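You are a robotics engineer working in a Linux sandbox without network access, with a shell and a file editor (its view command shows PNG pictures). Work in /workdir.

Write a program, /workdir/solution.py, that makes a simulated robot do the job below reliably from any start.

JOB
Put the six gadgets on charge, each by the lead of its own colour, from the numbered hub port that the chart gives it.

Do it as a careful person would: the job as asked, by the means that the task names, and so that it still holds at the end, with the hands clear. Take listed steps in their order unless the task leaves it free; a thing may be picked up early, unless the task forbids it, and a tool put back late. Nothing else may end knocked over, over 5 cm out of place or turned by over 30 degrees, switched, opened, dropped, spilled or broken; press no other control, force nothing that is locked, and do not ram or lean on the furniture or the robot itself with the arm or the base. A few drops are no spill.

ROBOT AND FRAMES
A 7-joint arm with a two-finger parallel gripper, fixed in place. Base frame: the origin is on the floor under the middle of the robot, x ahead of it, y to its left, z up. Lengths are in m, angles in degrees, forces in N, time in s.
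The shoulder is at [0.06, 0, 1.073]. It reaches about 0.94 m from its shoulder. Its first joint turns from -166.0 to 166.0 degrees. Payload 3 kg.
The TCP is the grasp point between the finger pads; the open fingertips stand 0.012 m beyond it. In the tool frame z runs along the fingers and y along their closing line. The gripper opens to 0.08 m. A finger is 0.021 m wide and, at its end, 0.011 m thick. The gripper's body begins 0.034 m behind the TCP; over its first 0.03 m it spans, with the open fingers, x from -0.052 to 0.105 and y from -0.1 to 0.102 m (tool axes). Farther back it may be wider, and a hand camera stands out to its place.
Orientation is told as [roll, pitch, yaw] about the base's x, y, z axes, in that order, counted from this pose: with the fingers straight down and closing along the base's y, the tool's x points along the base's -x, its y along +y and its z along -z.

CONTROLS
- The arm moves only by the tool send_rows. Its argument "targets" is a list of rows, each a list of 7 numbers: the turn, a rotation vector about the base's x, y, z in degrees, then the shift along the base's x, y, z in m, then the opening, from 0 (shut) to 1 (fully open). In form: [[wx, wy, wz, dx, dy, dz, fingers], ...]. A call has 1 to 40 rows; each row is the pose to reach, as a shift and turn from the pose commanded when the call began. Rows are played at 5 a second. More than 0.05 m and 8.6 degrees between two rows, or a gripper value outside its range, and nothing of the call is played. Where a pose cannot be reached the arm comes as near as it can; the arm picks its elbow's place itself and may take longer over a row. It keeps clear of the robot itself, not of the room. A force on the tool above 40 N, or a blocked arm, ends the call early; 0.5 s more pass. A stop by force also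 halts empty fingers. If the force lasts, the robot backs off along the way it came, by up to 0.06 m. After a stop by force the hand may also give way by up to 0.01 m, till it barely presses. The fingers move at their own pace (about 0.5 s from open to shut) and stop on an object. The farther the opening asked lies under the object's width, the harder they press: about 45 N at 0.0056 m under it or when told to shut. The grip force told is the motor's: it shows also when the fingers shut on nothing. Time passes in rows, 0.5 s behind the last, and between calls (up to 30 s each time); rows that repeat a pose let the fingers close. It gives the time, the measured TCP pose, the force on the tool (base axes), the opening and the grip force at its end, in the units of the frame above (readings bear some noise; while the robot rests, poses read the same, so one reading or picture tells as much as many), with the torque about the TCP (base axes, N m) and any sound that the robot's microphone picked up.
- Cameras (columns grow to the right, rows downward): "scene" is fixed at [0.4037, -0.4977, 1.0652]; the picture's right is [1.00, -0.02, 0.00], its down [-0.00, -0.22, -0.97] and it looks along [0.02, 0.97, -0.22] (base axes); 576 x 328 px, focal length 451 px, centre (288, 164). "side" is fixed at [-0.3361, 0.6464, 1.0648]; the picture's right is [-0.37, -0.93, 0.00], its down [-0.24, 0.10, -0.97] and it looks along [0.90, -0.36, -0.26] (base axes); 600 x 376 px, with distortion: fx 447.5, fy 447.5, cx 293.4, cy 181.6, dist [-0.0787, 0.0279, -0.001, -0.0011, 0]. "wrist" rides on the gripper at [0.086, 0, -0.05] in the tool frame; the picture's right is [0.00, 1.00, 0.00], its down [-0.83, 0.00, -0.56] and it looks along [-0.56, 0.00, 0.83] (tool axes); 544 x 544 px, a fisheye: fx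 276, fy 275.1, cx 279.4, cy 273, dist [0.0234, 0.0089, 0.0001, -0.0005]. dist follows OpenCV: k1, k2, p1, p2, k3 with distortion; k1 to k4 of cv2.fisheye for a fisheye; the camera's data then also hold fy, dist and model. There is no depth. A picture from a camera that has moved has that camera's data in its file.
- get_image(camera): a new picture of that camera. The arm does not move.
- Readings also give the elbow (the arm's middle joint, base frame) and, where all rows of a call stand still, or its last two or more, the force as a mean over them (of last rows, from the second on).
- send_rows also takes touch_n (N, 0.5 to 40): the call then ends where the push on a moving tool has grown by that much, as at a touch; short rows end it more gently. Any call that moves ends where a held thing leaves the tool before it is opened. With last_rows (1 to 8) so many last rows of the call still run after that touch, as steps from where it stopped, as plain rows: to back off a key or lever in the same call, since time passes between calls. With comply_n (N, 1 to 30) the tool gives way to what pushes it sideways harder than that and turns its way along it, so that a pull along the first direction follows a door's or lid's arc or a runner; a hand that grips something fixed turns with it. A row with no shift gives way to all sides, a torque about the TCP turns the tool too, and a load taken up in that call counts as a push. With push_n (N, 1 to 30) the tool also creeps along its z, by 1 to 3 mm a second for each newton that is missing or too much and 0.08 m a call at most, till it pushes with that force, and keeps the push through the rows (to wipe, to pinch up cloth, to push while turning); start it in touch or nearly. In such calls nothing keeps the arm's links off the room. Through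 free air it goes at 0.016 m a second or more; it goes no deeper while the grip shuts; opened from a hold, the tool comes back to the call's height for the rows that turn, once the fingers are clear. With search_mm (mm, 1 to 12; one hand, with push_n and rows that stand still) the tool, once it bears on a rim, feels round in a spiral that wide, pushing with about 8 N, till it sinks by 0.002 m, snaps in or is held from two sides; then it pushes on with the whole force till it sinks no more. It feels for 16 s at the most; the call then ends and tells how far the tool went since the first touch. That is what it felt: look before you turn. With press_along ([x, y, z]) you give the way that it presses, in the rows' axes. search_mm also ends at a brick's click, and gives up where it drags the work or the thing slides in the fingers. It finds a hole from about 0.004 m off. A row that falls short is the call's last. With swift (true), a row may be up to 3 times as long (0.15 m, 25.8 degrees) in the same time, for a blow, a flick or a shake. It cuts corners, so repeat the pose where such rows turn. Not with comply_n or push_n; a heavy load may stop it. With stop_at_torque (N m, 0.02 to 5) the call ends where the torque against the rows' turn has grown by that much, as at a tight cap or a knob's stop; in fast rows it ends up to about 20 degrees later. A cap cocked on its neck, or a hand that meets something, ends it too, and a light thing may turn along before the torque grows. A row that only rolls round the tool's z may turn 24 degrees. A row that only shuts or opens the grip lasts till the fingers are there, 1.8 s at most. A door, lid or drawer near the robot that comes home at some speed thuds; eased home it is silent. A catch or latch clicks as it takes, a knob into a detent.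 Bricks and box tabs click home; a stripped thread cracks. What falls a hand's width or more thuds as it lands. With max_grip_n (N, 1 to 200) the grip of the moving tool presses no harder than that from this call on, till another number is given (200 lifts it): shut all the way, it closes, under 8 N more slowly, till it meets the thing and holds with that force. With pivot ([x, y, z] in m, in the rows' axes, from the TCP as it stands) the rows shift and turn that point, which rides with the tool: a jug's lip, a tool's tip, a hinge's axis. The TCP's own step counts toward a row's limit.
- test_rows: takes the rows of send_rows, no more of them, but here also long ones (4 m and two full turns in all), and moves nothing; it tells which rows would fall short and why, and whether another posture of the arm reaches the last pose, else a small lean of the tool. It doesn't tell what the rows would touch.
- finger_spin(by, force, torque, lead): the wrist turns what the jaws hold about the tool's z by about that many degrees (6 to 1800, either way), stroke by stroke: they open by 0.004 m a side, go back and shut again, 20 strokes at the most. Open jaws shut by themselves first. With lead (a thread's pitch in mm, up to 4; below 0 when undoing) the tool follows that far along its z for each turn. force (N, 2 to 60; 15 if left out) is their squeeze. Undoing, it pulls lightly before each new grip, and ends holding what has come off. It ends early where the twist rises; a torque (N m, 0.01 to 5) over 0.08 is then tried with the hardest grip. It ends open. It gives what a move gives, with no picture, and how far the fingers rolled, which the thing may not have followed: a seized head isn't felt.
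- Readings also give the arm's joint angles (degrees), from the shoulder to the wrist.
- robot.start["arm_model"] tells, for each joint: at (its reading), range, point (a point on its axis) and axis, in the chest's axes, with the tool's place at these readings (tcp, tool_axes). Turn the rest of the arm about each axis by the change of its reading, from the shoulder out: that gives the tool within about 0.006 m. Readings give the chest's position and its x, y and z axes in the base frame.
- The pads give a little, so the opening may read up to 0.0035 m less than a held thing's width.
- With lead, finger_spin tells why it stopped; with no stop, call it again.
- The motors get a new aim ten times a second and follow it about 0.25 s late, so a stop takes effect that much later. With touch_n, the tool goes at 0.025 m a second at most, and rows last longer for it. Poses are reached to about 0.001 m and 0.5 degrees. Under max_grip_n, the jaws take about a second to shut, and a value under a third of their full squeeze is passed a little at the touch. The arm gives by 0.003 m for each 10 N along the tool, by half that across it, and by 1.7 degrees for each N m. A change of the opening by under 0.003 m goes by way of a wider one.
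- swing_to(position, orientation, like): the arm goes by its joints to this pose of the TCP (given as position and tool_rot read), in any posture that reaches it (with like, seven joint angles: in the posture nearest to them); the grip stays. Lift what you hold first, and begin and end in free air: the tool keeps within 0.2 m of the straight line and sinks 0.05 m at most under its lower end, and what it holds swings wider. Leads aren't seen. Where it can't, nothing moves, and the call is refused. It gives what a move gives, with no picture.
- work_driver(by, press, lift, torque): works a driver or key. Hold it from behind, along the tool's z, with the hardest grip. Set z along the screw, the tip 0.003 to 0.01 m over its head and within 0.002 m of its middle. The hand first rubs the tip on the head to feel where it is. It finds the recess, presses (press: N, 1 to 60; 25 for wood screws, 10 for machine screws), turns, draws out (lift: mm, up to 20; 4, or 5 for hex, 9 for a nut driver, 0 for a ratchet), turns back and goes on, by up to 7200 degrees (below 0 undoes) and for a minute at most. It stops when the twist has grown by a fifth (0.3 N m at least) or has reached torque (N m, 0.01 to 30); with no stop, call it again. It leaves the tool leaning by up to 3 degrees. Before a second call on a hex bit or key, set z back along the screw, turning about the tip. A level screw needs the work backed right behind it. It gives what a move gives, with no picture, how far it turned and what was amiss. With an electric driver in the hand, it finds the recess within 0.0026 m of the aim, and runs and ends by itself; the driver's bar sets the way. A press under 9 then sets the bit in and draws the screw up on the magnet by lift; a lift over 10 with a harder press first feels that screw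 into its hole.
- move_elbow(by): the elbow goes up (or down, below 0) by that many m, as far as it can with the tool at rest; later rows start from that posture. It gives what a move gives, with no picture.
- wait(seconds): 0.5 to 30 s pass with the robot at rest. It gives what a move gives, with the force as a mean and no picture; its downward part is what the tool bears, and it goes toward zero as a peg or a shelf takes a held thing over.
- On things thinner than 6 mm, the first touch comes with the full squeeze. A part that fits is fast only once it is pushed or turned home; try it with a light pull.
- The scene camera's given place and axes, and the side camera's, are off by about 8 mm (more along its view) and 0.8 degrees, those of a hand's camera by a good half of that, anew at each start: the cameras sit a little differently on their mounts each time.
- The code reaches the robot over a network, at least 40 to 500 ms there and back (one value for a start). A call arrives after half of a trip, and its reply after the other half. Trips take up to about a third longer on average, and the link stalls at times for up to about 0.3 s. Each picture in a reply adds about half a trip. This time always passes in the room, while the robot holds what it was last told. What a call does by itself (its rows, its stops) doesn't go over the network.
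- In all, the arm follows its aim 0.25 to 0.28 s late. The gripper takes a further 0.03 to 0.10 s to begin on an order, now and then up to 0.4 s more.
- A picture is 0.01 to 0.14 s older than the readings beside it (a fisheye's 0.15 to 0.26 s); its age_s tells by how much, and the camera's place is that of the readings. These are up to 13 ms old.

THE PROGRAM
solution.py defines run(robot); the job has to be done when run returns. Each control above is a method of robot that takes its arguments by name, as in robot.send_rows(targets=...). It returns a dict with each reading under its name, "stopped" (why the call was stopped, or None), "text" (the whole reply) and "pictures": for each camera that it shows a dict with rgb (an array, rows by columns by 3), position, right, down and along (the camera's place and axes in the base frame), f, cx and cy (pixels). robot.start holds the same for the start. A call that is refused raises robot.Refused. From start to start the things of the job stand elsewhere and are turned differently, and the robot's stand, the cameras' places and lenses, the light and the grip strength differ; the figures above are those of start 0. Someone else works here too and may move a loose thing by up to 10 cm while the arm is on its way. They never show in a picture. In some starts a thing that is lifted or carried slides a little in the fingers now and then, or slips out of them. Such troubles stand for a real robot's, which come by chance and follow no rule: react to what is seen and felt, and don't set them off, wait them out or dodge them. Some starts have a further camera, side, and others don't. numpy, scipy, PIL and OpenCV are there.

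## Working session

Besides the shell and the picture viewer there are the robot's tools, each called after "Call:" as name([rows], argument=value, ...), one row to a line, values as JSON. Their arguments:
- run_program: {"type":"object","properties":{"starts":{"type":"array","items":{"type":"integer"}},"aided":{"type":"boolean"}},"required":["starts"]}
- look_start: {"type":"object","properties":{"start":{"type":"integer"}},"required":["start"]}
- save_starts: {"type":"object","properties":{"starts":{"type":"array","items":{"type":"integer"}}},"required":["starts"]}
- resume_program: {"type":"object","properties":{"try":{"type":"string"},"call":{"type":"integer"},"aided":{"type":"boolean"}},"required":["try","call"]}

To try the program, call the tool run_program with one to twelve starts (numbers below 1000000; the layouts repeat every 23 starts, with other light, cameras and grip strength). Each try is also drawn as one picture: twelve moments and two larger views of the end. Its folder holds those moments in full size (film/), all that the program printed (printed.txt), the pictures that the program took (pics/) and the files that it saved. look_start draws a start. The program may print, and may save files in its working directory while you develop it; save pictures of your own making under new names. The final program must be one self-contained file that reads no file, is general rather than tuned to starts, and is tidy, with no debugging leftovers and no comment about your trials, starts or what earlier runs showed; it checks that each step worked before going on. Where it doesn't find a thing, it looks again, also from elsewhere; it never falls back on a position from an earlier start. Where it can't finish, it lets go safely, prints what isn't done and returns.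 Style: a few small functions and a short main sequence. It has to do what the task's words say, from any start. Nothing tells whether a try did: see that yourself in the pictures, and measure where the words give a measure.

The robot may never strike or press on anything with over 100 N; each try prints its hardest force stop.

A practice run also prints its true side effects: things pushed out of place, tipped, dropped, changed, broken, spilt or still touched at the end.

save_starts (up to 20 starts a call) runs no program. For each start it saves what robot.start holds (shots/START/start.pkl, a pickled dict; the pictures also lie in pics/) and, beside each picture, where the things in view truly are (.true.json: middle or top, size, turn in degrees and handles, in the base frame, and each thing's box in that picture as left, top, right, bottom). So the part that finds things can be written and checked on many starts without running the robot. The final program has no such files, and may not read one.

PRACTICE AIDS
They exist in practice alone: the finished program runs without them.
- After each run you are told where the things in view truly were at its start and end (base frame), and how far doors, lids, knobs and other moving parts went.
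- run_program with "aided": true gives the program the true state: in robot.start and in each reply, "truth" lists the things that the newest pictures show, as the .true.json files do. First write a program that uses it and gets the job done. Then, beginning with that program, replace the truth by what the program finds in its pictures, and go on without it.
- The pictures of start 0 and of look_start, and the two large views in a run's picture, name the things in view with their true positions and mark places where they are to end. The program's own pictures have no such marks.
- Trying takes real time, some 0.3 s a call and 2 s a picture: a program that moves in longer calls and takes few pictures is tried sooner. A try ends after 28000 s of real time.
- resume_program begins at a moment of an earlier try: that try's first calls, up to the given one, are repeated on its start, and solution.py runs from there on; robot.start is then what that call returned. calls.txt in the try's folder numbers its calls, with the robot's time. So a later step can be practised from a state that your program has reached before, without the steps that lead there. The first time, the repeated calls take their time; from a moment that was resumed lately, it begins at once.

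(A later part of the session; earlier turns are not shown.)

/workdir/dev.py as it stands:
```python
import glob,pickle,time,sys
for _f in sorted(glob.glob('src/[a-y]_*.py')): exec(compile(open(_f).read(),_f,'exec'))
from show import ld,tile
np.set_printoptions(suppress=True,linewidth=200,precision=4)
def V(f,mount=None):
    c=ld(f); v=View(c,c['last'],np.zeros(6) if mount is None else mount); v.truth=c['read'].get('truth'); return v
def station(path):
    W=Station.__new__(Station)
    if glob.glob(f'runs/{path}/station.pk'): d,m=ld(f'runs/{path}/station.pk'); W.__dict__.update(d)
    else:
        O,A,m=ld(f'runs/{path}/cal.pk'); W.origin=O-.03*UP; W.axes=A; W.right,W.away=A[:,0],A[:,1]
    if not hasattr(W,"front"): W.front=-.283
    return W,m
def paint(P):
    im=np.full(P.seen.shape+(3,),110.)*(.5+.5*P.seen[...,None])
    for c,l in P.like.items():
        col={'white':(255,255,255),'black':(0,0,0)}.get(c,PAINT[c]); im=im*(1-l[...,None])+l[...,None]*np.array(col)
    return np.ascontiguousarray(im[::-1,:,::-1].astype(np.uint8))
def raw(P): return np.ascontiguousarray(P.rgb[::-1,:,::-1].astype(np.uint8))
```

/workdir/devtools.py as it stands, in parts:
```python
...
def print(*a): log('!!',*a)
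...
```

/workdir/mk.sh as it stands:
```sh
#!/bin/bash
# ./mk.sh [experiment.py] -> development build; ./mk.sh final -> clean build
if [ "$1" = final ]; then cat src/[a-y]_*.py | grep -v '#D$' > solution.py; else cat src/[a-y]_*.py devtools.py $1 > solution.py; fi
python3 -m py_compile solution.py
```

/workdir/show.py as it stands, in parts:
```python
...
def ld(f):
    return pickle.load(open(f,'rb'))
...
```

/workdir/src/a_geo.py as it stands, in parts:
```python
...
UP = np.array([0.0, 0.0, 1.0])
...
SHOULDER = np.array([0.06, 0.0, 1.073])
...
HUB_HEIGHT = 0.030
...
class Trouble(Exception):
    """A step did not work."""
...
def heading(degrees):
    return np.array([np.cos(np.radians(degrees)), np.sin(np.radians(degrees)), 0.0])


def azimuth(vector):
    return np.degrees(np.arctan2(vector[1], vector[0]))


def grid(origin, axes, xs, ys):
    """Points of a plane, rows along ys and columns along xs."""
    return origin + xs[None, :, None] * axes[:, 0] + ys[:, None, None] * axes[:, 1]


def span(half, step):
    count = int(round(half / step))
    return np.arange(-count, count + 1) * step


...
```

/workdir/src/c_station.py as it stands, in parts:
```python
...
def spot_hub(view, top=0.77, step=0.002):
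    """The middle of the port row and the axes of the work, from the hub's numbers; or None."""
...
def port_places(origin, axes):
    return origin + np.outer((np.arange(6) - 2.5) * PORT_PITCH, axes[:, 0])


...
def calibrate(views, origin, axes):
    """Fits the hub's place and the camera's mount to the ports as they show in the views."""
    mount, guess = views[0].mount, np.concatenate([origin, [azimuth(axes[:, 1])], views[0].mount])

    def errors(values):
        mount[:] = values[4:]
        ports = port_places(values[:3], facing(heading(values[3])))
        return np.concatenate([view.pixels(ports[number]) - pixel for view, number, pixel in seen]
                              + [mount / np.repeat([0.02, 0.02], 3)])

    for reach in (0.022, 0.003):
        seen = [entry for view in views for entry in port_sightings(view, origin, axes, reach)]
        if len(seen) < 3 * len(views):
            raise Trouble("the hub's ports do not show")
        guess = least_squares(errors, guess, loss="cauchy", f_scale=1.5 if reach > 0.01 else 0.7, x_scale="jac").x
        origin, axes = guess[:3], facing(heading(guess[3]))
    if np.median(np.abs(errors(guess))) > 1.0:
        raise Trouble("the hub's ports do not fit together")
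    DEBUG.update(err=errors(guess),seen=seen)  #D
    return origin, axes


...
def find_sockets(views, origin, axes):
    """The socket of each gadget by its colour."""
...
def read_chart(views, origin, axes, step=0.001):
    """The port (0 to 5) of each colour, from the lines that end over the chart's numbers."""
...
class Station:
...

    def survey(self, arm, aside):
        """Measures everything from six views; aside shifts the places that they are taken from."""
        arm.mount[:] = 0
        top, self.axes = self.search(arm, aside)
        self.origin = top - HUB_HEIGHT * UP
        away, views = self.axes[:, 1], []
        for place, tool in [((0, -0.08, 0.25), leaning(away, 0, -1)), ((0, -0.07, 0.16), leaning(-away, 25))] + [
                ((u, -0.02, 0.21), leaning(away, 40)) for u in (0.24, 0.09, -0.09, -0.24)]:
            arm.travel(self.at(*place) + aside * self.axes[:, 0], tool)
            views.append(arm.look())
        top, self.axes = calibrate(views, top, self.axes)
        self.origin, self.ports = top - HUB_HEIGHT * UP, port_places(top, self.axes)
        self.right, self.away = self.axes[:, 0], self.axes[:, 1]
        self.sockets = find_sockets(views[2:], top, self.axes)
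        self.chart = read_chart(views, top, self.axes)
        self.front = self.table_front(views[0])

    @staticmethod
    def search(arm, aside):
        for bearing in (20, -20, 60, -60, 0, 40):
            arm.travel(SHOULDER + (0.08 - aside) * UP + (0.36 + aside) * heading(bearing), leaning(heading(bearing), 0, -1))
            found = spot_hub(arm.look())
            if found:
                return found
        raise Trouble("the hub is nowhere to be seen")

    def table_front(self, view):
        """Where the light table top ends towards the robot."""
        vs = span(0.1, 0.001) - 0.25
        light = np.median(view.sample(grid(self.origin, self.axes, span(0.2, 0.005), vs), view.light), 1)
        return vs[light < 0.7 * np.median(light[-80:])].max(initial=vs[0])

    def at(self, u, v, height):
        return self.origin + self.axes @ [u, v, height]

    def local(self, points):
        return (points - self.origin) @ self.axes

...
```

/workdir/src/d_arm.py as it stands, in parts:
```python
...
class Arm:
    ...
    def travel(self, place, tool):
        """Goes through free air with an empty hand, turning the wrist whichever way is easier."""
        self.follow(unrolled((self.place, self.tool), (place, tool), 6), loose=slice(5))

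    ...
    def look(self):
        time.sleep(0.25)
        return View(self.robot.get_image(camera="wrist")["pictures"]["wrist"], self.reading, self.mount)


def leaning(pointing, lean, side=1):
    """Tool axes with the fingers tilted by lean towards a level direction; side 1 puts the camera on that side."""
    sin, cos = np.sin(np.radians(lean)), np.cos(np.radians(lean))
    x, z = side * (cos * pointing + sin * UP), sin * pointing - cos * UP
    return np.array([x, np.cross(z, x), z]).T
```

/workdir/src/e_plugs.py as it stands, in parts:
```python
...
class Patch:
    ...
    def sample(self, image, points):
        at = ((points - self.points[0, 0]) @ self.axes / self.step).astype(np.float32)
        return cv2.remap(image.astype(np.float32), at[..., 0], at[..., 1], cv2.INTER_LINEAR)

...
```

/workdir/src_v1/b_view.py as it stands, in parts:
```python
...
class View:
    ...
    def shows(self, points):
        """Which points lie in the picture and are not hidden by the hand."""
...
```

```bash
cd /workdir && cat src/f_job.py
```

```text
# ---------------------------------------------------------------- finding a plug

LEAN = 45
MOST_TRIES = 20
End = collections.namedtuple("End", "name least_seen flat reach")
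HUB_END = End("hub", 0.0128, (0.0140, 0.0156), 0.0278)
GADGET_END = End("gadget", 0.0095, (0.0108, 0.0123), 0.0258)


class Lead:
    """A lead's holes, its ends that are still loose, and where its next plug has been taken and laid."""

    def __init__(self, colour, station):
        self.colour = colour
        self.holes = {HUB_END: station.ports[station.chart[colour]], GADGET_END: station.sockets[colour]}
        self.loose, self.tries, self.was_whole = [HUB_END, GADGET_END], 0, False
        self.taken, self.laid = [], []

    def anchor(self):
        """The hole that holds the other end, or None."""
        return next((hole for end, hole in self.holes.items() if end not in self.loose), None)

    def seated(self, end):
        self.loose.remove(end)
        self.taken, self.laid, self.was_whole = [], [], self.was_whole or not self.loose


def crowding(place, others, radius):
    return sum(np.exp(-np.sum((place - other)[:2] ** 2) / radius ** 2) for other in others)


def overview(arm, station, u=0.0, v=-0.11, height=0.25):
    arm.travel(station.at(u, v, height), leaning(station.away, 0, -1))
    tag('ov')  #D
    return Patch(arm.look(), station, station.at(0, -0.13, 0), (0.46, 0.17), 0.001)


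def joined(colour, patches, plugs):
    """The plug that two patches show as these two, at its true height; or None if they differ."""
    rays = [(patch.eye - plug.middle) / (patch.eye - plug.middle)[2] for patch, plug in zip(patches, plugs)]
    if plugs[0].pointing @ plugs[1].pointing < 0.7:
        return None
    pointing = unit(plugs[0].pointing + plugs[1].pointing)
    weights = np.array([np.cross(UP, pointing), 0.3 * pointing])
    gap, spread = weights @ (plugs[0].middle - plugs[1].middle), weights @ (rays[1] - rays[0])
    lift = np.clip(gap @ spread / (spread @ spread), 0, 0.035)
    if np.linalg.norm(gap - lift * spread) > 0.0025:
        return None
    middle = np.mean([plug.middle + lift * ray for plug, ray in zip(plugs, rays)], 0)
    return Plug(middle - min(lift, 0.003 if colour == "white" else 0.001) * UP, pointing,
                np.mean([plug.width for plug in plugs]) * (1 - lift / 0.175),
                np.mean([plug.score for plug in plugs]) - 3 * lift)


def close_look(arm, station, colour, guess):
    """The plugs near a guess as two close views show them."""
    across, patches = np.cross(UP, guess.pointing), []
    for side in np.array([1, -1]) * (1 if across @ (arm.place - guess.middle) > 0 else -1):
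        u, v, _ = station.local(guess.middle + 0.04 * side * across)
        arm.travel(station.at(u, min(v + 0.06, -0.1), 0.13), leaning(station.away, 0, -1))
        tag('cl')  #D
        patches.append(Patch(arm.look(), station, guess.middle, (0.07, 0.07), 0.0005))
    seen = [[plug for plug in patch.plugs(colour) if np.linalg.norm(plug.middle - guess.middle) < 0.03] for patch in patches]
    log('    pair', [[pstr(station, p) for p in ps] for ps in seen])  #D
    return [plug for pair in itertools.product(*seen) if (plug := joined(colour, patches, pair))]


def find_plug(arm, station, lead, table):
    """The lead's plug that is to go in next, or None, and the table round it; looks from several places."""
    def promise(plug):
        wrong_end = len(lead.loose) == 2 and 0.0095 < plug.width < 0.0135
        return plug.score + 10 * plug.width - 0.3 * wrong_end - 0.08 * crowding(plug.middle, lead.taken, 0.015)

    found = []
    for place in [None, (-0.2, -0.15, 0.22), (0.2, -0.15, 0.22), (0, -0.17, 0.18)]:
        table = overview(arm, station, *place) if place else table
        guesses = sorted(table.plugs(lead.colour), key=lambda plug: -plug.score - 40 * plug.width)
        log('  see', [pstr(station, plug) for plug in guesses])  #D
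        for guess in guesses[:3]:
            if crowding(guess.middle, [plug.middle for plug in found], 0.008) < 0.5:
                found += [plug for plug in close_look(arm, station, lead.colour, guess) if grasp_pose(arm, station, plug, 0)]
            if found and max(map(promise, found)) > 0.75:
                break
        if found and max(map(promise, found)) > 0.65:
            break
    return max(found, key=promise, default=None), table


# ---------------------------------------------------------------- taking and laying a plug

def grasp_pose(arm, station, plug, lean):
    """(place, tool, skew) of the easiest grasp across a plug's body as it lies on the table, or None."""
    best, found = 99, None
    for skew in (0, 6, -6, 12, -12, 18, -18):
        if best < abs(skew) / 3 + 1.5:
            break
        for side in (1,) if lean else (1, -1):
            tool = leaning(turn(UP, skew) @ plug.pointing, lean, side)
            place = plug.middle - 0.009 * np.sin(np.radians(lean)) * plug.pointing
            place[2] = station.origin[2] + (0.0157 if lean else 0.012)
            for strain, angles in arm.joints.postures((place, tool))[:1] if station.clearance(place, tool) > 0.004 else []:
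                cost = strain + abs(skew) / 3 + (0 if lean else 3 * arm.joints.winding(angles) ** 2)
                if cost < best:
                    best, found = cost, (place, tool, skew)
    return found


def lies_ready(arm, station, lead, plug, table):
    """Whether a plug can be taken with a leaning hand, as it must be for plugging."""
    anchor, clutter = lead.anchor(), table.clutter(lead.colour, plug.middle, plug.pointing)
    stretched = anchor is None or np.linalg.norm((plug.middle - anchor)[:2]) > 0.15
    log('  plug', pstr(station, plug), 'lift', round((station.local(plug.middle)[2] - 0.004) * 1000, 1), 'clutter', round(clutter, 2), truth(arm, station, plug.middle))  #D
    return (stretched and plug.width > lead.loose[0].least_seen and clutter < 0.6 + 0.15 * len(lead.taken)
            and grasp_pose(arm, station, plug, LEAN) is not None)


def land(arm, station, place, tool, pointing):
    """Lowers the open fingers round a plug; tells whether the way was free.

    If a finger meets something, they go down farther along the plug and shove it aside.
    """
    for shift in np.outer([0, 0.022, -0.022, 0.04, -0.04], pointing):
        if shift.any() and station.clearance(place + shift, tool) < 0.004:
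            continue
        arm.line(place + shift + 0.011 * UP, tool, step=0.025)
        arm.line(place + shift, tool, step=0.0015, touch_n=2)
        log('    down', round(shift @ pointing * 1000), round((arm.place[2] - place[2]) * 1000, 1)) if arm.reading['stopped'] or shift.any() else 0  #D
        if arm.place[2] < place[2] + 0.0035:
            if shift.any():
                arm.line(arm.place - shift + 0.0005 * UP, step=0.005, touch_n=6)
            return not shift.any()
        arm.line(arm.place + 0.005 * UP)
    raise Trouble("the fingers find no room beside the plug")


def take(arm, station, plug, lean):
    """Grips a plug; tells whether it lay undisturbed. A leaning hand presses it flat with a light grip first."""
    place, tool, skew = grasp_pose(arm, station, plug, lean)
    lift = station.local(plug.middle)[2] - 0.004
    arm.travel(place + (0.12 + lift) * UP, tool)
    arm.fingers((max(plug.width, 0.013) + 0.009 + 0.025 * abs(np.sin(np.radians(skew)))) / 0.08)
    free = land(arm, station, place + max(lift, 0.0025 if lean else 0.001) * UP, tool, plug.pointing)
    if lean:
        tag('pre'); arm.look(); t0 = truth(arm, station, plug.middle)  #D
        arm.fingers(0, max_grip_n=2)
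        w0 = arm.reading['grip_width'], arm.reading['finger_force']  #D
        arm.rows(between((arm.place, arm.tool), (place - 0.4 * lift * plug.pointing, tool), 5))
        log('    press', w0, round((arm.place[2] - place[2]) * 1000, 1), arm.reading['ft_force'], t0)  #D
    arm.fingers(0, max_grip_n=200)
    log('   took lean', lean, 'skew', skew, 'above', round((arm.place[2] - place[2]) * 1000, 1), 'w', arm.reading['grip_width'])  #D
    if not arm.holds():
        raise Trouble("the fingers shut on nothing")
    level = unit(tool[:, 0] * [1, 1, 0])
    arm.held = (tool.T @ level * np.sign(level @ plug.pointing),
                arm.place[2] - station.origin[2] - 0.004 - (0 if lean else lift))
    arm.line(arm.place + 0.03 * UP, step=0.015)
    return free


def clear_spots(arm, station, lead, table, trailing):
    """Places and directions for the held plug, best first; trailing leaves room for the whole lead behind it."""
    anchor, here, spots = lead.anchor(), station.local(arm.place), []
    pointing = unit(arm.tool @ arm.held[0] * [1, 1, 0] + 0.3 * station.away)
    for v, u in itertools.product((station.front + 0.035, -0.22, -0.19, -0.16, -0.12), span(0.36, 0.005)):
        middle = station.at(u, v, 0.004)
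        if anchor is not None:
            way, length = unit((middle - anchor) * [1, 1, 0]), np.linalg.norm(middle - anchor)
            effort = ((length - 0.285) / 0.06) ** 2 + abs(u - here[0]) + 4 * (v - station.front) + 9 * (length > 0.305)
        elif trailing:
            way, effort = np.copysign(1, u) * station.right, np.hypot((abs(u) - 0.2) / 0.2, (v + 0.17) / 0.05)
        else:
            way, effort = unit(pointing + (middle - arm.place) * [4, 4, 0]), np.hypot(u - here[0], v - here[1]) / 0.3
        cost = effort + 0.5 * crowding(middle, lead.laid + lead.taken, 0.025) + 1.5 * table.clutter(lead.colour, middle, way)
        spots.append((cost, Plug(middle, way, 0, 0)))
    best = []
    for cost, spot in sorted(spots, key=lambda entry: entry[0]):
        if cost < 9 and len(best) < 25 and crowding(spot.middle, best, 0.015) < 0.5:
            best.append(spot.middle)
            if grasp_pose(arm, station, spot, LEAN):
                yield spot


def way_to_spot(arm, station, spot, trailing):
    """Poses that bring the held plug, nose first, over a spot; trailing lifts the whole lead on the way."""
    (way, height), (u, v, here) = arm.held, station.local(arm.place)
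    tool = leaning(spot.pointing, np.degrees(np.arcsin(way[2])), np.sign(way[0]))
    corners = [(station.at(u, -0.12, here + 0.02), leaning(station.away, 0, -1))] if v > -0.05 else []
    if trailing:
        corners = [(station.at(u, -0.16, 0.38), arm.tool), (spot.middle - 0.3 * spot.pointing + 0.36 * UP, tool)]
    corners = [(arm.place, arm.tool), *corners, (spot.middle + (height + 0.03) * UP, tool)]
    return [pose for start, end in zip(corners, corners[1:]) for pose in between(start, end, 4)]


def lies_flat(arm, end):
    """Whether the fingers hold this kind of plug squarely across its width."""
    return arm.holds() and end.flat[0] < arm.reading["grip_width"] < end.flat[1]


def lay_down(arm, station, lead, table):
    """Lays the held plug on a clear spot. A tied cable is drawn straight first, or it would spring back."""
    tangled = lead.anchor() is None and (len(lead.laid) % 3 == 2 or lies_flat(arm, GADGET_END))
    ways = ((spot, way_to_spot(arm, station, spot, trailing)) for trailing in (True, False)[not tangled:]
            for spot in clear_spots(arm, station, lead, table, trailing))
    spot, way = next(((spot, way) for spot, way in ways if arm.joints.can_follow(arm.angles, way)), (None, None))
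    if spot is None:
        raise Trouble("there is no room to lay the plug")
    log('   spot', pstr(station, spot), 'trail' * (len(way) == 12))  #D
    lead.laid.append(spot.middle)
    arm.follow(way)
    if lead.anchor() is not None:
        slack = 0.34 - np.linalg.norm(spot.middle - lead.anchor())
        arm.line(arm.place + slack * spot.pointing - 0.01 * UP, step=0.003, touch_n=1.5)
        log('   taut', round(np.linalg.norm((arm.place - lead.anchor())[:2]), 3), arm.reading['ft_force']) if arm.reading['stopped'] else 0  #D
    arm.line(spot.middle + (arm.held[1] + 0.008) * UP, step=0.015)
    arm.line(spot.middle + arm.held[1] * UP, step=0.002, touch_n=2)
    arm.release()


def topple(arm, station, side):
    """With a fingertip, tips the plug that stands on its edge between the open fingers."""
    tip = (arm.tool[2, 2] * 0.012 - abs(arm.tool[2, 0]) * 0.0105)
    arm.line(np.append(arm.place[:2], station.origin[2] + 0.0095 - tip), step=0.005)
    arm.line(arm.place + side * 0.021 * arm.tool[:, 1], step=0.005)


def restage(arm, station, lead, table):
    """Lays the held plug where it is better to take, flat side down."""
    on_edge = arm.reading["grip_width"] < 0.0095
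    lay_down(arm, station, lead, table)
    if on_edge:
        log('   topple', (-1) ** len(lead.laid))  #D
        topple(arm, station, (-1) ** len(lead.laid))
    arm.line(arm.place + 0.1 * UP)


# ---------------------------------------------------------------- plugging in

def carry_free(arm, station, port):
    """Lifts the whole lead clear of the table and trails it up to the port."""
    here, u, tool = station.local(arm.place), station.local(port)[0], leaning(station.away, LEAN, -1)
    high = station.at(here[0], -0.16, 0.40), arm.tool
    poses = between((arm.place, arm.tool), high, 4) + unrolled(high, (station.at(u, -0.21, 0.36), tool), 6)
    poses += [(station.at(u, v, height), tool) for v, height in
              [(-0.235, 0.28), (-0.2, 0.25), (-0.15, 0.22), (-0.08, 0.17), (-0.0125, 0.1)]]
    arm.follow(poses, loose=slice(3, 10))


def carry_tied(arm, station, hole):
    """Takes a plug whose other end is in over its hole, the short way."""
    here, goal = station.local(arm.place), station.local(hole) + [0, -arm.held[1], 0.05]
    midway = station.at((here[0] + goal[0]) / 2, -0.10, goal[2] + 0.01), leaning(station.away, 0, -1)
    arm.follow(between((arm.place, arm.tool), midway, 4)
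               + between(midway, (station.at(*goal), leaning(station.away, LEAN, -1)), 5))


def push(arm, depth, force):
    """Pushes straight down until it meets the force; tells whether a plug snapped home."""
    snaps = arm.heard["snap"]
    arm.rows(between((arm.place, arm.tool), (arm.place - depth * UP, arm.tool), int(depth / 0.002)), touch_n=force)
    st('push', arm)  #D
    return arm.heard["snap"] > snaps


def feel_round(arm):
    """Feels for the hole in a spiral; tells whether the plug snapped home."""
    snaps = arm.heard["snap"]
    arm.rows([(arm.place, arm.tool)] * 3, push_n=16, search_mm=3, press_along=[0, 0, -1])
    st('search', arm)  #D
    return arm.heard["snap"] > snaps


def grip_higher(arm, end):
    """Takes a plug that stands in its hole a little higher up."""
    log('   regrip')  #D
    arm.fingers((arm.reading["grip_width"] + 0.003) / 0.08)
    arm.rows([(arm.place + 0.005 * UP, arm.tool)])
    arm.fingers(0)
    return lies_flat(arm, end)


def plug_in(arm, station, hole, end):
    """Pushes the held plug into the hole until it snaps home, and learns from where it went in."""
    rim, first_touch = hole - arm.held[1] * station.away + end.reach * UP, 0
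    for aside in (0, -0.003, 0.003):
        if not lies_flat(arm, end):
            raise Trouble("the plug has slipped in the fingers")
        aim = rim + station.bias[end] + aside * station.away
        arm.line(aim + 0.007 * UP, leaning(station.away, LEAN, -1), step=0.015)
        DEBUG.update(rim=rim, W=station, snaps=arm.heard['snap'], hole=hole); tag('above'); arm.look(); st('above', arm)  #D
        home = push(arm, 0.026, 17)
        first_touch = max(first_touch, arm.place[2])
        home = home or arm.place[2] > rim[2] - 0.007 and feel_round(arm)
        if not home and arm.place[2] < first_touch - 0.0035:
            home = push(arm, 0.012, 20) or arm.place[2] < rim[2] - 0.0075 and grip_higher(arm, end) and push(arm, 0.012, 20)
        if home:
            station.bias[end] += 0.5 * np.clip((arm.place - rim - station.bias[end]) * [1, 1, 0], -0.002, 0.002)
            return
        arm.rows(between((arm.place, arm.tool), (arm.place + 0.018 * UP, arm.tool), 3))
    raise Trouble("the plug does not snap home")


def pull_out(arm, station, lead):
    """Grips the lead's hub plug in its port and pulls it out."""
    tool = leaning(station.away, LEAN, -1)
    arm.held = tool.T @ -UP, 0.013
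    place = lead.holes[HUB_END] - arm.held[1] * station.away + station.bias[HUB_END] + (HUB_END.reach - 0.009) * UP
    arm.travel(place - 0.1 * station.away + 0.16 * UP, tool)
    arm.release()
    arm.line(place - 0.04 * tool[:, 2] + 0.01 * UP, tool, step=0.02)
    arm.line(place, step=0.004, touch_n=8)
    arm.fingers(0)
    log('   pull out', ((arm.place - place) @ station.axes * 1000).round(1), arm.reading['grip_width'])  #D
    if not arm.holds():
        raise Trouble("the hub plug cannot be gripped in its port")
    lead.loose = [HUB_END, GADGET_END]
    arm.line(arm.place + 0.05 * UP, step=0.01)


def withdraw(arm, station):
    """Opens the fingers and takes the hand back over the open table."""
    arm.release()
    arm.rows(between((arm.place, arm.tool), (arm.place - 0.05 * arm.tool[:, 2] + 0.02 * UP, arm.tool), 4))
    u, v, height = station.local(arm.place)
    arm.follow(between((arm.place, arm.tool), (station.at(u, min(v, -0.12), max(0.2, height)), arm.tool), 3))


# ---------------------------------------------------------------- the job

def fetch(arm, station, lead, table):
    """Takes the lead's next plug; tells whether the grip is fit for plugging.

    A gadget plug that cannot be had is brought back to the table by pulling out the hub plug.
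    """
    may_pull = lead.loose == [GADGET_END] and not lead.was_whole
    plug, table = (None, table) if may_pull and len(lead.taken) >= 6 else find_plug(arm, station, lead, table)
    if plug:
        lean = LEAN if lies_ready(arm, station, lead, plug, table) else 0
        lead.taken.append(plug.middle)
        return take(arm, station, plug, lean) and lean and lies_flat(arm, lead.loose[0])
    if not may_pull:
        lead.tries += 3
        raise Trouble("no plug of it shows within reach")
    pull_out(arm, station, lead)
    return lies_flat(arm, HUB_END)


def attempt(arm, station, lead, table):
    """Plugs in the lead's next end, or else lays that plug better for the next attempt."""
    try:
        if fetch(arm, station, lead, table):
            end = lead.loose[0]
            (carry_free if lead.anchor() is None else carry_tied)(arm, station, lead.holes[end])
            plug_in(arm, station, lead.holes[end], end)
            lead.seated(end)
            return withdraw(arm, station)
    except Trouble as trouble:
        print(f"{lead.colour} lead: {trouble}")
    if arm.holds():
        restage(arm, station, lead, table)
    else:
        withdraw(arm, station)


def let_go(arm, station):
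    """After a mishap, lowers what the hand holds to the open table and takes the hand away."""
    with contextlib.suppress(Trouble):
        if arm.holds():
            u, v, height = station.local(arm.place)
            arm.line(station.at(u, np.clip(v, -0.22, -0.13), height + 0.01))
            arm.line(arm.place - height * UP, step=0.005, touch_n=3)
    with contextlib.suppress(Trouble):
        withdraw(arm, station)


def inspect(arm, station, leads):
    """Looks at every hole from several places; an end whose hole shows empty counts as loose again."""
    for end, size, limit, tool, places in [
            (HUB_END, PORT_SIZE, 0.8, leaning(station.away, 0, -1), [(0.1, -0.11, 0.25), (-0.1, -0.11, 0.25)]),
            (GADGET_END, SOCKET_SIZE, 0.7, leaning(station.away, 40), [(u, -0.06, 0.29) for u in (-0.2, 0, 0.2)])]:
        for place in places:
            arm.travel(station.at(*place), tool)
            tag('insp')  #D
            view = arm.look()
            for lead in leads:
                if end not in lead.loose and slot_score(view, lead.holes[end], station.axes, (0.002, 0.002), size)[0].max() > limit:
                    print(f"{lead.colour} lead: its {end.name} plug has come out")
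                    lead.loose = [other for other in lead.holes if other in lead.loose + [end]]


def next_lead(leads, table):
    """A lead that is half done, else the one that lies freest; those that resist have to wait."""
    burdens = table.burdens()
    return min(leads, key=lambda lead: burdens[lead.colour] + 5 * np.linalg.norm(np.subtract(*lead.holes.values())[:2])
               + 9 * len(lead.loose) + 12 * (lead.tries // 9) + 4 * (lead.tries > 3 and not lead.taken))


def connect_all(arm, station, leads):
    """Works through the leads, and inspects the holes at the end and whenever a plug is heard to pop."""
    def left():
        return [lead for lead in leads if lead.loose and lead.tries < MOST_TRIES]

    for _ in range(4 * MOST_TRIES):
        try:
            if arm.heard.pop("pop", 0) or not left():
                inspect(arm, station, leads)
            if not left():
                return
            table = overview(arm, station)
            lead = next_lead(left(), table)
            lead.tries += 1
            log('==', lead.colour, lead.loose[0].name, lead.tries, 't', arm.reading['time'])  #D
            attempt(arm, station, lead, table)
        except Trouble as trouble:
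            print(f"Trouble: {trouble}")
            let_go(arm, station)


def run(robot):
    arm = Arm(robot)
    try:
        station = Station(arm)
    except Trouble as trouble:
        return print(f"Not done: no lead is plugged in, for {trouble}")
    keep(arm, station)  #D
    leads = [Lead(colour, station) for colour in PAINT]
    connect_all(arm, station, leads)
    with contextlib.suppress(Trouble):
        arm.travel(station.at(0, -0.15, 0.32), leaning(station.away, 20))
    tag('end'); arm.look()  #D
    missing = [f"the {lead.colour} lead's {end.name} plug" for lead in leads for end in lead.loose]
    print("Not done: not plugged in are " + ", ".join(missing) if missing else "All six gadgets are plugged in.")
```

```bash
cd /workdir && cat devtools.py exp.py lg.py ovs.py; ls runs/021_start45 runs/021_start45/pics | head -80
```

```text
import pickle as _pk, os as _os, builtins as _b
np.set_printoptions(suppress=True,linewidth=200,precision=4)
_S={}
class Spy:
    """wraps the robot: keeps every picture with its reading"""
    def __init__(s,robot):
        s._r=robot; s.start=robot.start; s.Refused=robot.Refused; s.last=robot.start; s.n=0; s.calls=0; s.tag=''; s.truth=robot.start.get('truth'); _S['spy']=s
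    def __getattr__(s,name):
        f=getattr(s._r,name)
        def call(**kw):
            s.calls+=1
            try: r=f(**kw)
            except s.Refused as e: s.calls-=1; log('    REFUSED',name,str(e)[:40],np.round(s.last['joint angles']),np.round(kw.get('like',[]))); raise
            st=r.get('stopped') or ''
            if st and 'as much as was asked' not in st and 'sank' not in st: log('    STOP',name,st[:130],r.get('position'),r.get('ft_force'))
            if r.get('heard') and r['heard']!='snap': log('    HEARD',r['heard'])
            if name=='swing_to' and np.abs(np.array(r['joint angles'])-kw['like']).max()>12: log('    UNLIKE',np.round(r['joint angles']),np.round(kw['like']))
            if r.get('truth'): s.truth=r['truth']
            if name=='get_image':
                c=dict(r['pictures'][kw['camera']]); c['read']={k:v for k,v in r.items() if k!='pictures'}
                c['last']={k:v for k,v in s.last.items() if k not in('pictures','arm_model')}; c['call']=s.calls
                _pk.dump(c,open(f'{s.calls:03d}{s.tag}.pkl','wb')); s.n+=1; s.tag=''
            elif 'position' in r: s.last=r
            return r
        return call
def tag(t): _S['spy'].tag='_'+t
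def log(*a,**k):
    with open('log.txt','a') as f: _b.print(f"{_S['spy'].calls:3d}",*a,file=f,**k)
def print(*a): log('!!',*a)
def pstr(W,p): return f"({W.local(p.middle)[0]*1000:.0f},{W.local(p.middle)[1]*1000:.0f}) d{(azimuth(p.pointing@W.axes)+90)%360-180:.0f} w{p.width*1000:.0f} s{p.score:.2f}"
def truth(arm,W,near):
    T=[t for t in arm.robot.truth or [] if 'plug' in t['name'] and np.linalg.norm(np.array(t['centre'])-near)<.045]
    if not T: return ''
    t=min(T,key=lambda t:np.linalg.norm(np.array(t['centre'])-near)); c=(np.array(t['centre'])-near)@W.axes*1000
    return f"| {c.round()} yaw {(t['yaw']-azimuth(W.axes[:,0])+90)%180-90:.0f} tilt {t['tilt']}"
def st(t,arm):
    W=DEBUG['W']; log('   ',t,((arm.place-DEBUG['rim'])@W.axes*1000).round(1),'snap'*(arm.heard['snap']-DEBUG['snaps']),arm.reading['grip_width'],*([truth(arm,W,DEBUG['hole'])] if t=='above' else []))
def keep(arm,W):
    _pk.dump(({k:v for k,v in W.__dict__.items() if k!='bias'},arm.mount),open('station.pk','wb')); log('dz',round((.74-W.origin[2])*1000,1),'front',round(W.front,3),W.chart)
try: START=int(_os.getcwd().split('start')[-1])
except Exception: START=-1
def load_station(arm,path):
    d,m=_pk.load(open('/workdir/runs/'+path+'/station.pk','rb')); W=Station.__new__(Station); W.__dict__.update(d); arm.mount[:]=m; return W
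_run=run
def run(robot):
    try: globals().get('experiment',_run)(Spy(robot))
    except Exception:
        import traceback; log(traceback.format_exc()[-900:])
    log('END t',_S['spy'].last['time'])
def experiment(robot):
    arm=Arm(robot); W=Station(arm); keep(arm,W)
    log('sock',round(DEBUG['sock'],2),'chart',round(DEBUG['chart'],2),'like',DEBUG['like'][-3:],'err',np.percentile(np.abs(DEBUG['err']),[50,90]).round(2),len(DEBUG['seen']))
    S=np.array([W.local(W.sockets[c]) for c in ('red','blue','green','yellow','white','black')])*1000-[[-262.5,65,108],[-157.5,65,153],[-52.5,65,88],[52.5,65,108],[157.5,65,103],[262.5,65,138]]
    log('sockets off',np.abs(S).max(0).round(1),'origin',W.origin.round(3))
    P=overview(arm,W)
    log('plugs',{c:[f"{p.width*1000:.0f}/{p.score:.2f}" for p in P.plugs(c)] for c in PAINT})
import sys,re
# condensed log: one line per attempt.  lg.py [-a] [-f] RUN...   (-a all detail, -f only failures)
fl=[a for a in sys.argv[1:] if a[0]=='-']
for f in [a for a in sys.argv[1:] if a[0]!='-']:
    print('#####',f); out=[]
    for l in open('runs/'+f+'/log.txt'):
        l=l.rstrip(); n=l.split()[0] if l.split() else ''
        if re.search('UNLIKE|REFUSED|burdens| dz ',l): continue
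        if '-a' not in fl and re.search('  *pair | see | press |inspect',l): continue
        l=re.sub(r"[\[\]']",'',l); l=re.sub(r'\.(?=\s|$)','',l); l=re.sub(' +',' ',l).strip()
        if '==' in l or not out: out.append(re.sub(r' t [\d.]+','',l).replace('== ','')); continue
        l=l[len(n):].strip()
        if '-a' not in fl:
            l=re.sub(r'\| \S+ \S+ \S+ yaw \S+ ','',l) if l.startswith('plug') else l
            l=re.sub(r'above \S+ \S+ \S+ 0.0\d+','in',l); l=re.sub(r' w0 s(?=\d)','',l); l=re.sub(r'^(push|search) \S+ \S+ (\S+)( snap)? 0.0\d+',r'\1 \2\3',l)
            l=l.replace('clutter ','c').replace('lift ','h').replace('tilt ','t').replace('took lean ','L').replace(' skew 0','').replace('above ','^').replace('w 0.0','w').replace('plug (','(').replace('yaw ','y').replace('| ','')
        l=re.sub(r"the commanded pose.*","",l).replace(" lead:",":"); out[-1]+=" ; "+l[:110]
    for l in out:
        if '-f' in fl and 'snap' in l and not re.search('!!|STOP|HEARD',l): continue
        print(l)
import os; os.environ['OPENBLAS_NUM_THREADS']='1'
exec(open('dev.py').read())
# ovs.py cols run:call ...   flattened overviews (call 'last' = last overview)
ims=[]
for a in sys.argv[2:]:
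    if ':' in a: run,a=a.split(':')
    W,m=station(run); f=sorted(glob.glob(f'runs/{run}/*_ov.pkl'))[-1] if a=='last' else glob.glob(f'runs/{run}/{int(a):03d}*.pkl')[0]
    pts=grid(W.at(0,-.09,.004),W.axes,span(.39,.0012),span(.23,.0012))
    im=np.ascontiguousarray(V(f,m).sample(pts)[::-1,:,::-1].astype(np.uint8)); cv2.putText(im,run[4:]+' '+a,(5,20),0,.6,(0,255,255),2); ims.append(im)
tile('v/a.png',ims,int(sys.argv[1]))
runs/021_start45:
006.pkl
009.pkl
011.pkl
015.pkl
017.pkl
019.pkl
021.pkl
026.pkl
029.pkl
031.pkl
035.pkl
037.pkl
039.pkl
041.pkl
046.pkl
049.pkl
051.pkl
055.pkl
057.pkl
059.pkl
061.pkl
066.pkl
068.pkl
070.pkl
072.pkl
076.pkl
078.pkl
080.pkl
082.pkl
087_ov.pkl
calls.txt
film
film.png
log.txt
pics
printed.txt
solution.py
station.pk

runs/021_start45/pics:
000_scene.json
000_scene.png
000_side.json
000_side.png
000_wrist.json
000_wrist.png
010_wrist.json
010_wrist.png
014_wrist.json
014_wrist.png
016_wrist.json
016_wrist.png
021_wrist.json
021_wrist.png
024_wrist.json
024_wrist.png
026_wrist.json
026_wrist.png
029_wrist.json
029_wrist.png
036_wrist.json
036_wrist.png
040_wrist.json
040_wrist.png
042_wrist.json
042_wrist.png
047_wrist.json
047_wrist.png
050_wrist.json
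050_wrist.png
052_wrist.json
052_wrist.png
055_wrist.json
055_wrist.png
061_wrist.json
061_wrist.png
065_wrist.json
065_wrist.png
067_wrist.json
```

View /workdir/runs/021_start45/film.png

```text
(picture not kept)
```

```bash
cd /workdir && cat dev.py show.py; python3 show.py v/a.png 0.6 5 runs/021_start45/{006,009,011,015,017,019,021,026,029,031,046,049,066,068,087_ov}.pkl 2>&1 | tail -3
```

```text
import glob,pickle,time,sys
for _f in sorted(glob.glob('src/[a-y]_*.py')): exec(compile(open(_f).read(),_f,'exec'))
from show import ld,tile
np.set_printoptions(suppress=True,linewidth=200,precision=4)
def V(f,mount=None):
    c=ld(f); v=View(c,c['last'],np.zeros(6) if mount is None else mount); v.truth=c['read'].get('truth'); return v
def station(path):
    W=Station.__new__(Station)
    if glob.glob(f'runs/{path}/station.pk'): d,m=ld(f'runs/{path}/station.pk'); W.__dict__.update(d)
    else:
        O,A,m=ld(f'runs/{path}/cal.pk'); W.origin=O-.03*UP; W.axes=A; W.right,W.away=A[:,0],A[:,1]
    if not hasattr(W,"front"): W.front=-.283
    return W,m
def paint(P):
    im=np.full(P.seen.shape+(3,),110.)*(.5+.5*P.seen[...,None])
    for c,l in P.like.items():
        col={'white':(255,255,255),'black':(0,0,0)}.get(c,PAINT[c]); im=im*(1-l[...,None])+l[...,None]*np.array(col)
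    return np.ascontiguousarray(im[::-1,:,::-1].astype(np.uint8))
def raw(P): return np.ascontiguousarray(P.rgb[::-1,:,::-1].astype(np.uint8))
import sys,cv2,pickle,numpy as np,glob
def ld(f):
    return pickle.load(open(f,'rb'))
def show(out,files,scale=1,cols=2,crop=None):
    ims=[]
    for f in files:
        a=ld(f)['rgb'][...,::-1] if f.endswith('.pkl') else cv2.imread(f)
        if crop: a=a[crop[1]:crop[3],crop[0]:crop[2]]
        a=cv2.resize(a,None,fx=scale,fy=scale,interpolation=cv2.INTER_CUBIC)
        cv2.putText(a,f.split('/')[-1][:-4],(5,20),0,0.6,(0,255,255),2); ims.append(a)
    tile(out,ims,cols)
def tile(out,ims,cols):
    h=max(i.shape[0] for i in ims);w=max(i.shape[1] for i in ims)
    rows=-(-len(ims)//cols); M=np.zeros((h*rows,w*min(cols,len(ims)),3),np.uint8)
    for k,i in enumerate(ims): M[k//cols*h:k//cols*h+i.shape[0],k%cols*w:k%cols*w+i.shape[1]]=i
    cv2.imwrite(out,M)
if __name__=='__main__':
    a=sys.argv[1:]
    crop=None
    if a[3].startswith('crop='): crop=[int(x) for x in a.pop(3)[5:].split(',')]
    show(a[0],a[3:],float(a[1]),int(a[2]),crop)
```

View /workdir/v/a.png

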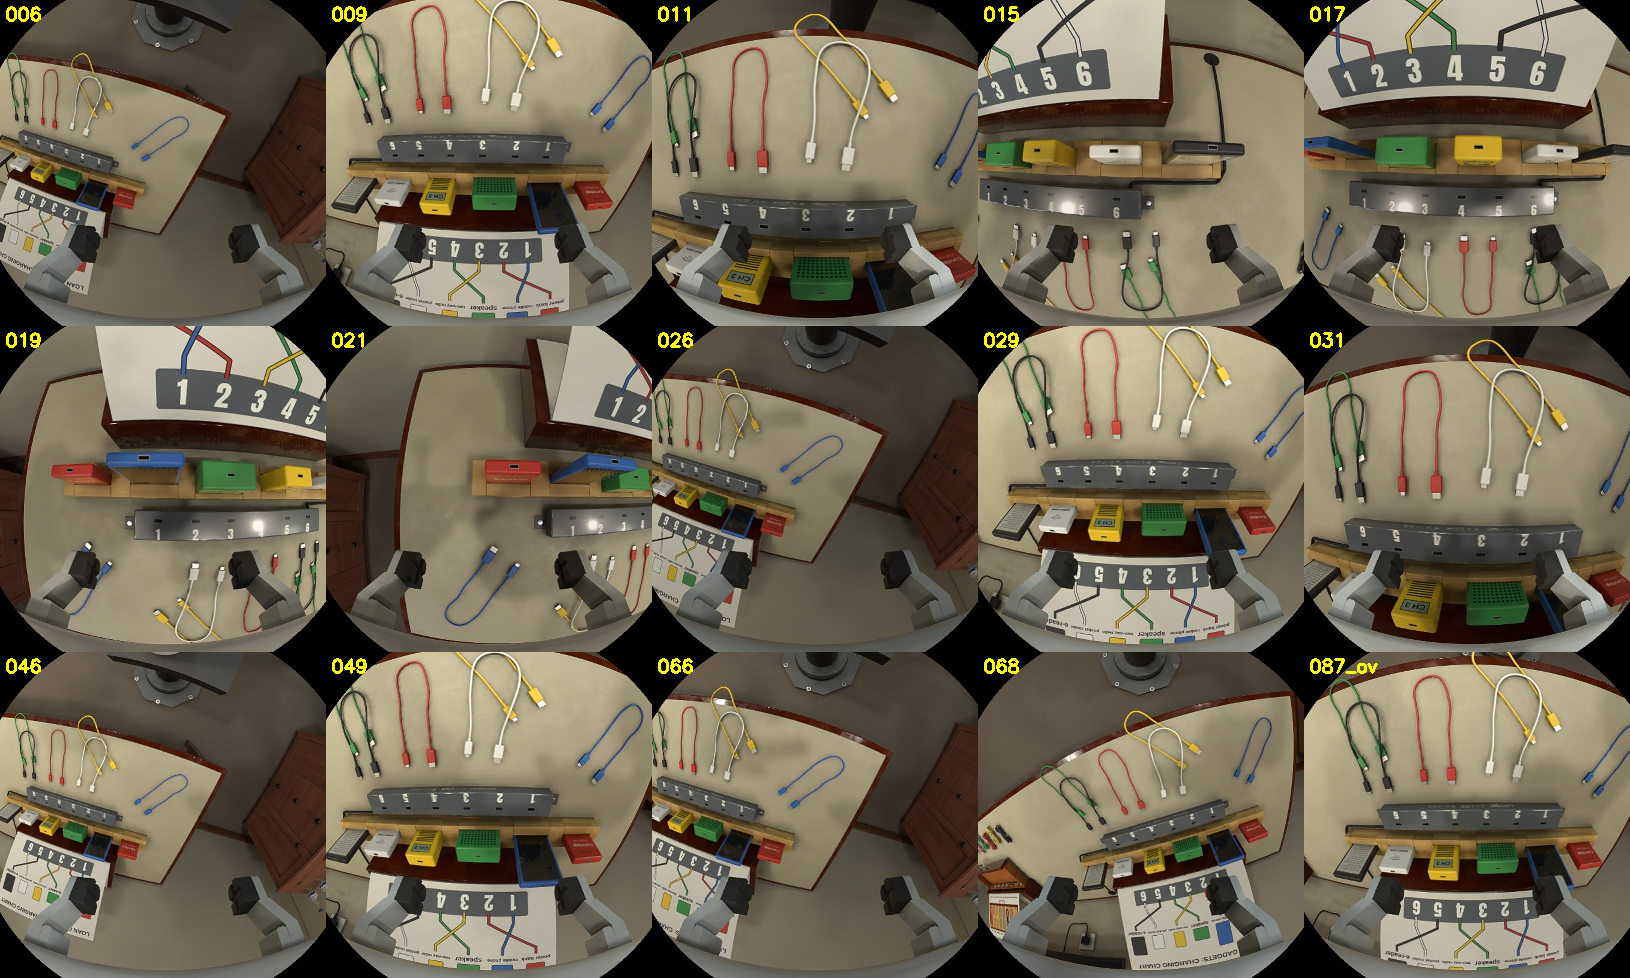

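```bash
cd /workdir && cat > t9.py <<'E'
import os; os.environ['OPENBLAS_NUM_THREADS']='1'
exec(open('dev.py').read())
for run in sorted(glob.glob('runs/021_*')):
    W,m=station(run[5:]); fs=sorted(glob.glob(run+'/[0-9]*.pkl'))
    out=[]
    for f in fs[:3]+fs[-1:]+(fs[7:9]+fs[14:16]+fs[21:24] if len(fs)>15 else []):
        r=spot_hub(V(f))
        out.append(None if r is None else (*(W.local(r[0])*1000).round().astype(int)[:2].tolist(), round(azimuth(r[1][:,1])-azimuth(W.away),1)))
    print(run, out)
for f in sorted(glob.glob('shots/*/start.pkl'),key=lambda s:int(s.split('/')[1]))[:23]:
    s=ld(f); print(f.split('/')[1], s['position'], s['tool_rot'], s['chest position'], np.round(azimuth(s['chest axes'][0])), s['joint angles'])
E
python3 t9.py
```

```text
runs/021_start24 [(-3, -3, np.float64(0.3)), (-2, 1, np.float64(-0.2)), None, (-3, -2, np.float64(0.6))]
runs/021_start27 [(10, -7, np.float64(0.0)), (7, 1, np.float64(0.3)), None, (7, 0, np.float64(0.3))]
runs/021_start30 [(2, -13, np.float64(0.0)), (1, -5, np.float64(0.0)), None, (1, -6, np.float64(-0.3))]
runs/021_start32 [(-2, -8, np.float64(0.6)), (2, -5, np.float64(0.6)), None, (1, -5, np.float64(1.1))]
runs/021_start34 [(6, -3, np.float64(0.0)), (5, -1, np.float64(0.0)), None, (5, 1, np.float64(0.3))]
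runs/021_start35 [(-2, -19, np.float64(0.6)), (5, -8, np.float64(0.8)), None, (6, -9, np.float64(1.1))]
runs/021_start37 [(-10, 4, np.float64(0.2)), (-8, -4, np.float64(0.2)), None, (-8, -1, np.float64(-0.8))]
runs/021_start38 [(2, -8, np.float64(0.6)), (0, 0, np.float64(0.3)), None, (0, 0, np.float64(0.6))]
runs/021_start40 [(1, 1, np.float64(0.2)), (1, -3, np.float64(-0.3)), None, (1, -4, np.float64(-0.3))]
runs/021_start41 [(0, -9, np.float64(-0.0)), (1, -4, np.float64(0.5)), None, (3, -3, np.float64(-0.0))]
runs/021_start42 [(-7, -11, np.float64(-0.2)), (-9, -7, np.float64(-0.5)), None, (-9, -10, np.float64(0.0))]
runs/021_start45 [(-48, 5, np.float64(1.5)), (7, 4, np.float64(-0.4)), None, (3, 2, np.float64(1.5)), (-46, 5, np.float64(1.5)), (5, 5, np.float64(-0.4)), (-48, 5, np.float64(1.5)), (8, 5, np.float64(0.0)), None, (5, 5, np.float64(-0.4)), (3, 2, np.float64(-0.4))]
0 [0.4153, 0.0242, 1.0747] [0.0, 0.0, 0.0] [-0.0001, 0.0001, 1.0731] 0.0 [3.5, -34.7, 0.4, 151.3, 0.2, 63.4, 3.7]
1 [0.341, 0.4441, 1.0945] [0.0, 0.0, 0.0] [-0.0, 0.0, 1.073] 0.0 [57.6, -4.8, 0.1, 120.7, 0.0, 64.1, 57.7]
2 [0.5564, 0.0023, 1.0717] [0.0, 0.0, 0.0] [-0.0, 0.0002, 1.073] 0.0 [0.0, -8.6, 0.3, 128.4, 0.1, 60.2, 0.2]
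3 [0.5043, -0.0436, 1.0012] [0.0, 0.0, 0.0] [-0.0, -0.0, 1.0728] 0.0 [0.5, -12.1, -6.1, 143.2, -1.7, 48.8, -4.4]
4 [0.4111, 0.0023, 1.0115] [0.0, 0.0, 0.0] [-0.0, -0.0001, 1.073] 0.0 [0.1, -31.0, 0.3, 158.4, 0.2, 52.5, 0.3]
5 [0.5099, 0.0544, 1.0009] [0.0, 0.0, 0.0] [0.0001, 0.0, 1.0729] 0.0 [6.8, -10.8, 0.1, 142.0, 0.0, 48.8, 6.9]
6 [0.3957, 0.3503, 0.9959] [0.0, 0.0, 0.0] [-0.0002, 0.0001, 1.073] 0.0 [45.7, -5.0, 0.5, 136.4, 0.1, 48.6, 46.2]
7 [0.0611, 0.3792, 1.0308] [0.0, 0.0, 0.0] [-0.0002, -0.0001, 1.0728] 0.0 [72.3, -28.2, 17.2, 152.1, 9.8, 55.4, 82.0]
8 [0.4359, 0.049, 0.9973] [0.0, 0.0, 0.0] [0.0002, 0.0001, 1.073] 0.0 [7.0, -23.8, 0.4, 155.0, 0.2, 48.8, 7.2]
9 [0.4733, -0.1071, 0.9888] [0.0, 0.0, 0.0] [-0.0001, 0.0, 1.0732] 0.0 [4.6, -14.9, -19.2, 147.4, -6.6, 46.9, -9.5]
10 [0.4118, 0.3651, 1.0484] [0.0, 0.0, 0.0] [0.0001, -0.0001, 1.073] 0.0 [45.7, -5.5, 0.4, 128.5, 0.0, 57.0, 46.0]
11 [0.4276, -0.1238, 0.9916] [0.0, 0.0, 0.0] [0.0, -0.0001, 1.073] 0.0 [-2.9, -22.3, -16.1, 153.9, -8.1, 47.9, -12.4]
12 [0.4949, -0.1403, 1.0645] [0.0, 0.0, 0.0] [0.0001, -0.0001, 1.0731] 0.0 [3.7, -16.1, -20.6, 136.1, -6.5, 59.2, -12.7]
13 [0.4222, 0.0444, 1.0462] [0.0, 0.0, 0.0] [-0.0, 0.0001, 1.073] 0.0 [6.2, -31.1, 0.7, 153.0, 0.5, 58.1, 6.6]
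14 [0.4611, -0.1506, 1.0843] [0.0, 0.0, 0.0] [-0.0001, 0.0, 1.073] 0.0 [-11.0, -21.5, -8.9, 139.0, -3.7, 62.3, -17.5]
15 [0.4978, 0.0606, 1.0859] [0.0, 0.0, 0.0] [-0.0002, -0.0, 1.0732] 0.0 [7.7, -18.9, 0.2, 136.7, 0.1, 62.2, 7.8]
16 [0.4319, -0.0512, 1.0281] [0.0, 0.0, 0.0] [0.0001, -0.0001, 1.0728] 0.0 [-6.4, -27.5, -1.4, 153.1, -0.8, 54.4, -7.2]
17 [0.2317, 0.3817, 1.0197] [0.0, 0.0, 0.0] [0.0003, -0.0002, 1.073] 0.0 [64.5, -18.6, 1.3, 146.7, 0.5, 51.9, 65.4]
18 [0.4951, -0.0116, 1.0221] [0.0, 0.0, 0.0] [0.0001, 0.0, 1.073] 0.0 [-0.5, -15.8, -1.0, 143.7, -0.4, 52.2, -1.2]
19 [0.4532, 0.2344, 1.0352] [0.0, 0.0, 0.0] [0.0001, -0.0001, 1.0731] 0.0 [30.3, -12.9, 0.5, 138.6, 0.1, 54.3, 30.7]
20 [0.3885, -0.0217, 1.0887] [0.0, 0.0, 0.0] [0.0001, -0.0001, 1.073] 0.0 [6.3, -41.5, -8.9, 153.3, -6.3, 68.0, 2.0]
21 [0.3396, 0.3467, 1.0859] [0.0, 0.0, 0.0] [0.0001, -0.0002, 1.0731] 0.0 [64.3, -18.8, -12.3, 136.1, -4.4, 62.4, 54.7]
22 [0.4283, -0.302, 1.0082] [0.0, 0.0, 0.0] [-0.0, 0.0, 1.0729] 0.0 [33.9, -23.5, -70.9, 136.0, -27.3, 55.3, -19.0]
```

```bash
cd /workdir && python3 - <<'E'
import re
p='src/c_station.py'; s=open(p).read()
s=s.replace('''        if len(seen) < 3 * len(views):
''','''        if len(seen) < 3 * len(views) or len({number for _, number, _ in seen}) < 6:
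''')
old=s[s.index('    def survey(self, arm, aside):'):s.index('    def at(self, u, v, height):')]
new='''    def survey(self, arm, aside):
        """Measures everything from six views; aside shifts the places that they are taken from."""
        arm.mount[:] = 0
        top, axes = self.search(arm, aside)
        arm.travel(top + axes @ [aside, -0.11, 0.22], leaning(axes[:, 1], 0, -1))
        views = [arm.look()]
        top, axes = spot_hub(views[0]) or (top, axes)
        for place, tool in [((aside, -0.07, 0.13), leaning(-axes[:, 1], 25))] + [
                ((u + aside, -0.02, 0.18), leaning(axes[:, 1], 40)) for u in (0.24, 0.09, -0.09, -0.24)]:
            arm.travel(top + axes @ place, tool)
            views.append(arm.look())
        top, self.axes = calibrate(views, top, axes)
        self.origin, self.ports = top - HUB_HEIGHT * UP, port_places(top, self.axes)
        self.right, self.away = self.axes[:, 0], self.axes[:, 1]
        self.sockets = find_sockets(views[2:], top, self.axes)
        self.chart = read_chart(views, top, self.axes)
        self.front = self.table_front(views[0])

    @staticmethod
    def search(arm, aside):
        """Looks round for the hub, first where the hand already is."""
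        for bearing in np.clip(azimuth(arm.place - SHOULDER), -20, 20) + np.array([0, 40, -40, 80, -80, 20]):
            arm.travel(SHOULDER + (0.08 - aside) * UP + (0.38 + aside) * heading(bearing), leaning(heading(bearing), 0, -1))
            found = spot_hub(arm.look())
            if found:
                return found
        raise Trouble("the hub is nowhere to be seen")

    def table_front(self, view):
        """Where the light table top ends towards the robot, as far as the view shows it."""
        vs = span(0.1, 0.001) - 0.25
        points = grid(self.origin, self.axes, span(0.2, 0.005), vs)
        light = np.median(view.sample(points, view.light) * view.shows(points), 1)
        return vs[light < 0.7 * np.median(light[-80:])].max(initial=vs[0])

'''
s=s.replace(old,new); open(p,'w').write(s)
E
cat > t9.py <<'E'
import os; os.environ['OPENBLAS_NUM_THREADS']='1'
exec(open('dev.py').read())
for run in sorted(glob.glob('runs/021_*')):
    W,m=station(run[5:]); f=sorted(glob.glob(run+'/[0-9]*.pkl'))[-1]
    print(run, round(W.front,3), round(W.table_front(V(f,m)),3), round(azimuth(W.origin-SHOULDER)), round(azimuth(W.away)))
E
python3 t9.py
```

```text
runs/021_start24 -0.283 -0.284 43 45
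runs/021_start27 -0.285 -0.285 39 45
runs/021_start30 -0.285 -0.285 43 45
runs/021_start32 -0.284 -0.284 39 45
runs/021_start34 -0.285 -0.284 36 45
runs/021_start35 -0.285 -0.286 35 45
runs/021_start37 -0.283 -0.282 34 45
runs/021_start38 -0.284 -0.285 39 45
runs/021_start40 -0.282 -0.283 34 45
runs/021_start41 -0.285 -0.285 34 45
runs/021_start42 -0.285 -0.285 39 45
runs/021_start45 -0.35 -0.284 -15 0
```

```bash
cd /workdir && python3 - <<'E'
p='src/c_station.py'; s=open(p).read()
s=s.replace('''        """Looks round for the hub, first where the hand already is."""
        for bearing in np.clip(azimuth(arm.place - SHOULDER), -20, 20) + np.array([0, 40, -40, 80, -80, 20]):
''','''        """Looks round for the hub."""
        for bearing in (20, -20, 60, -60, 0, 40):
''')
open(p,'w').write(s)
E
./mk.sh && wc -l solution.py
```

```text
1222 solution.py
```

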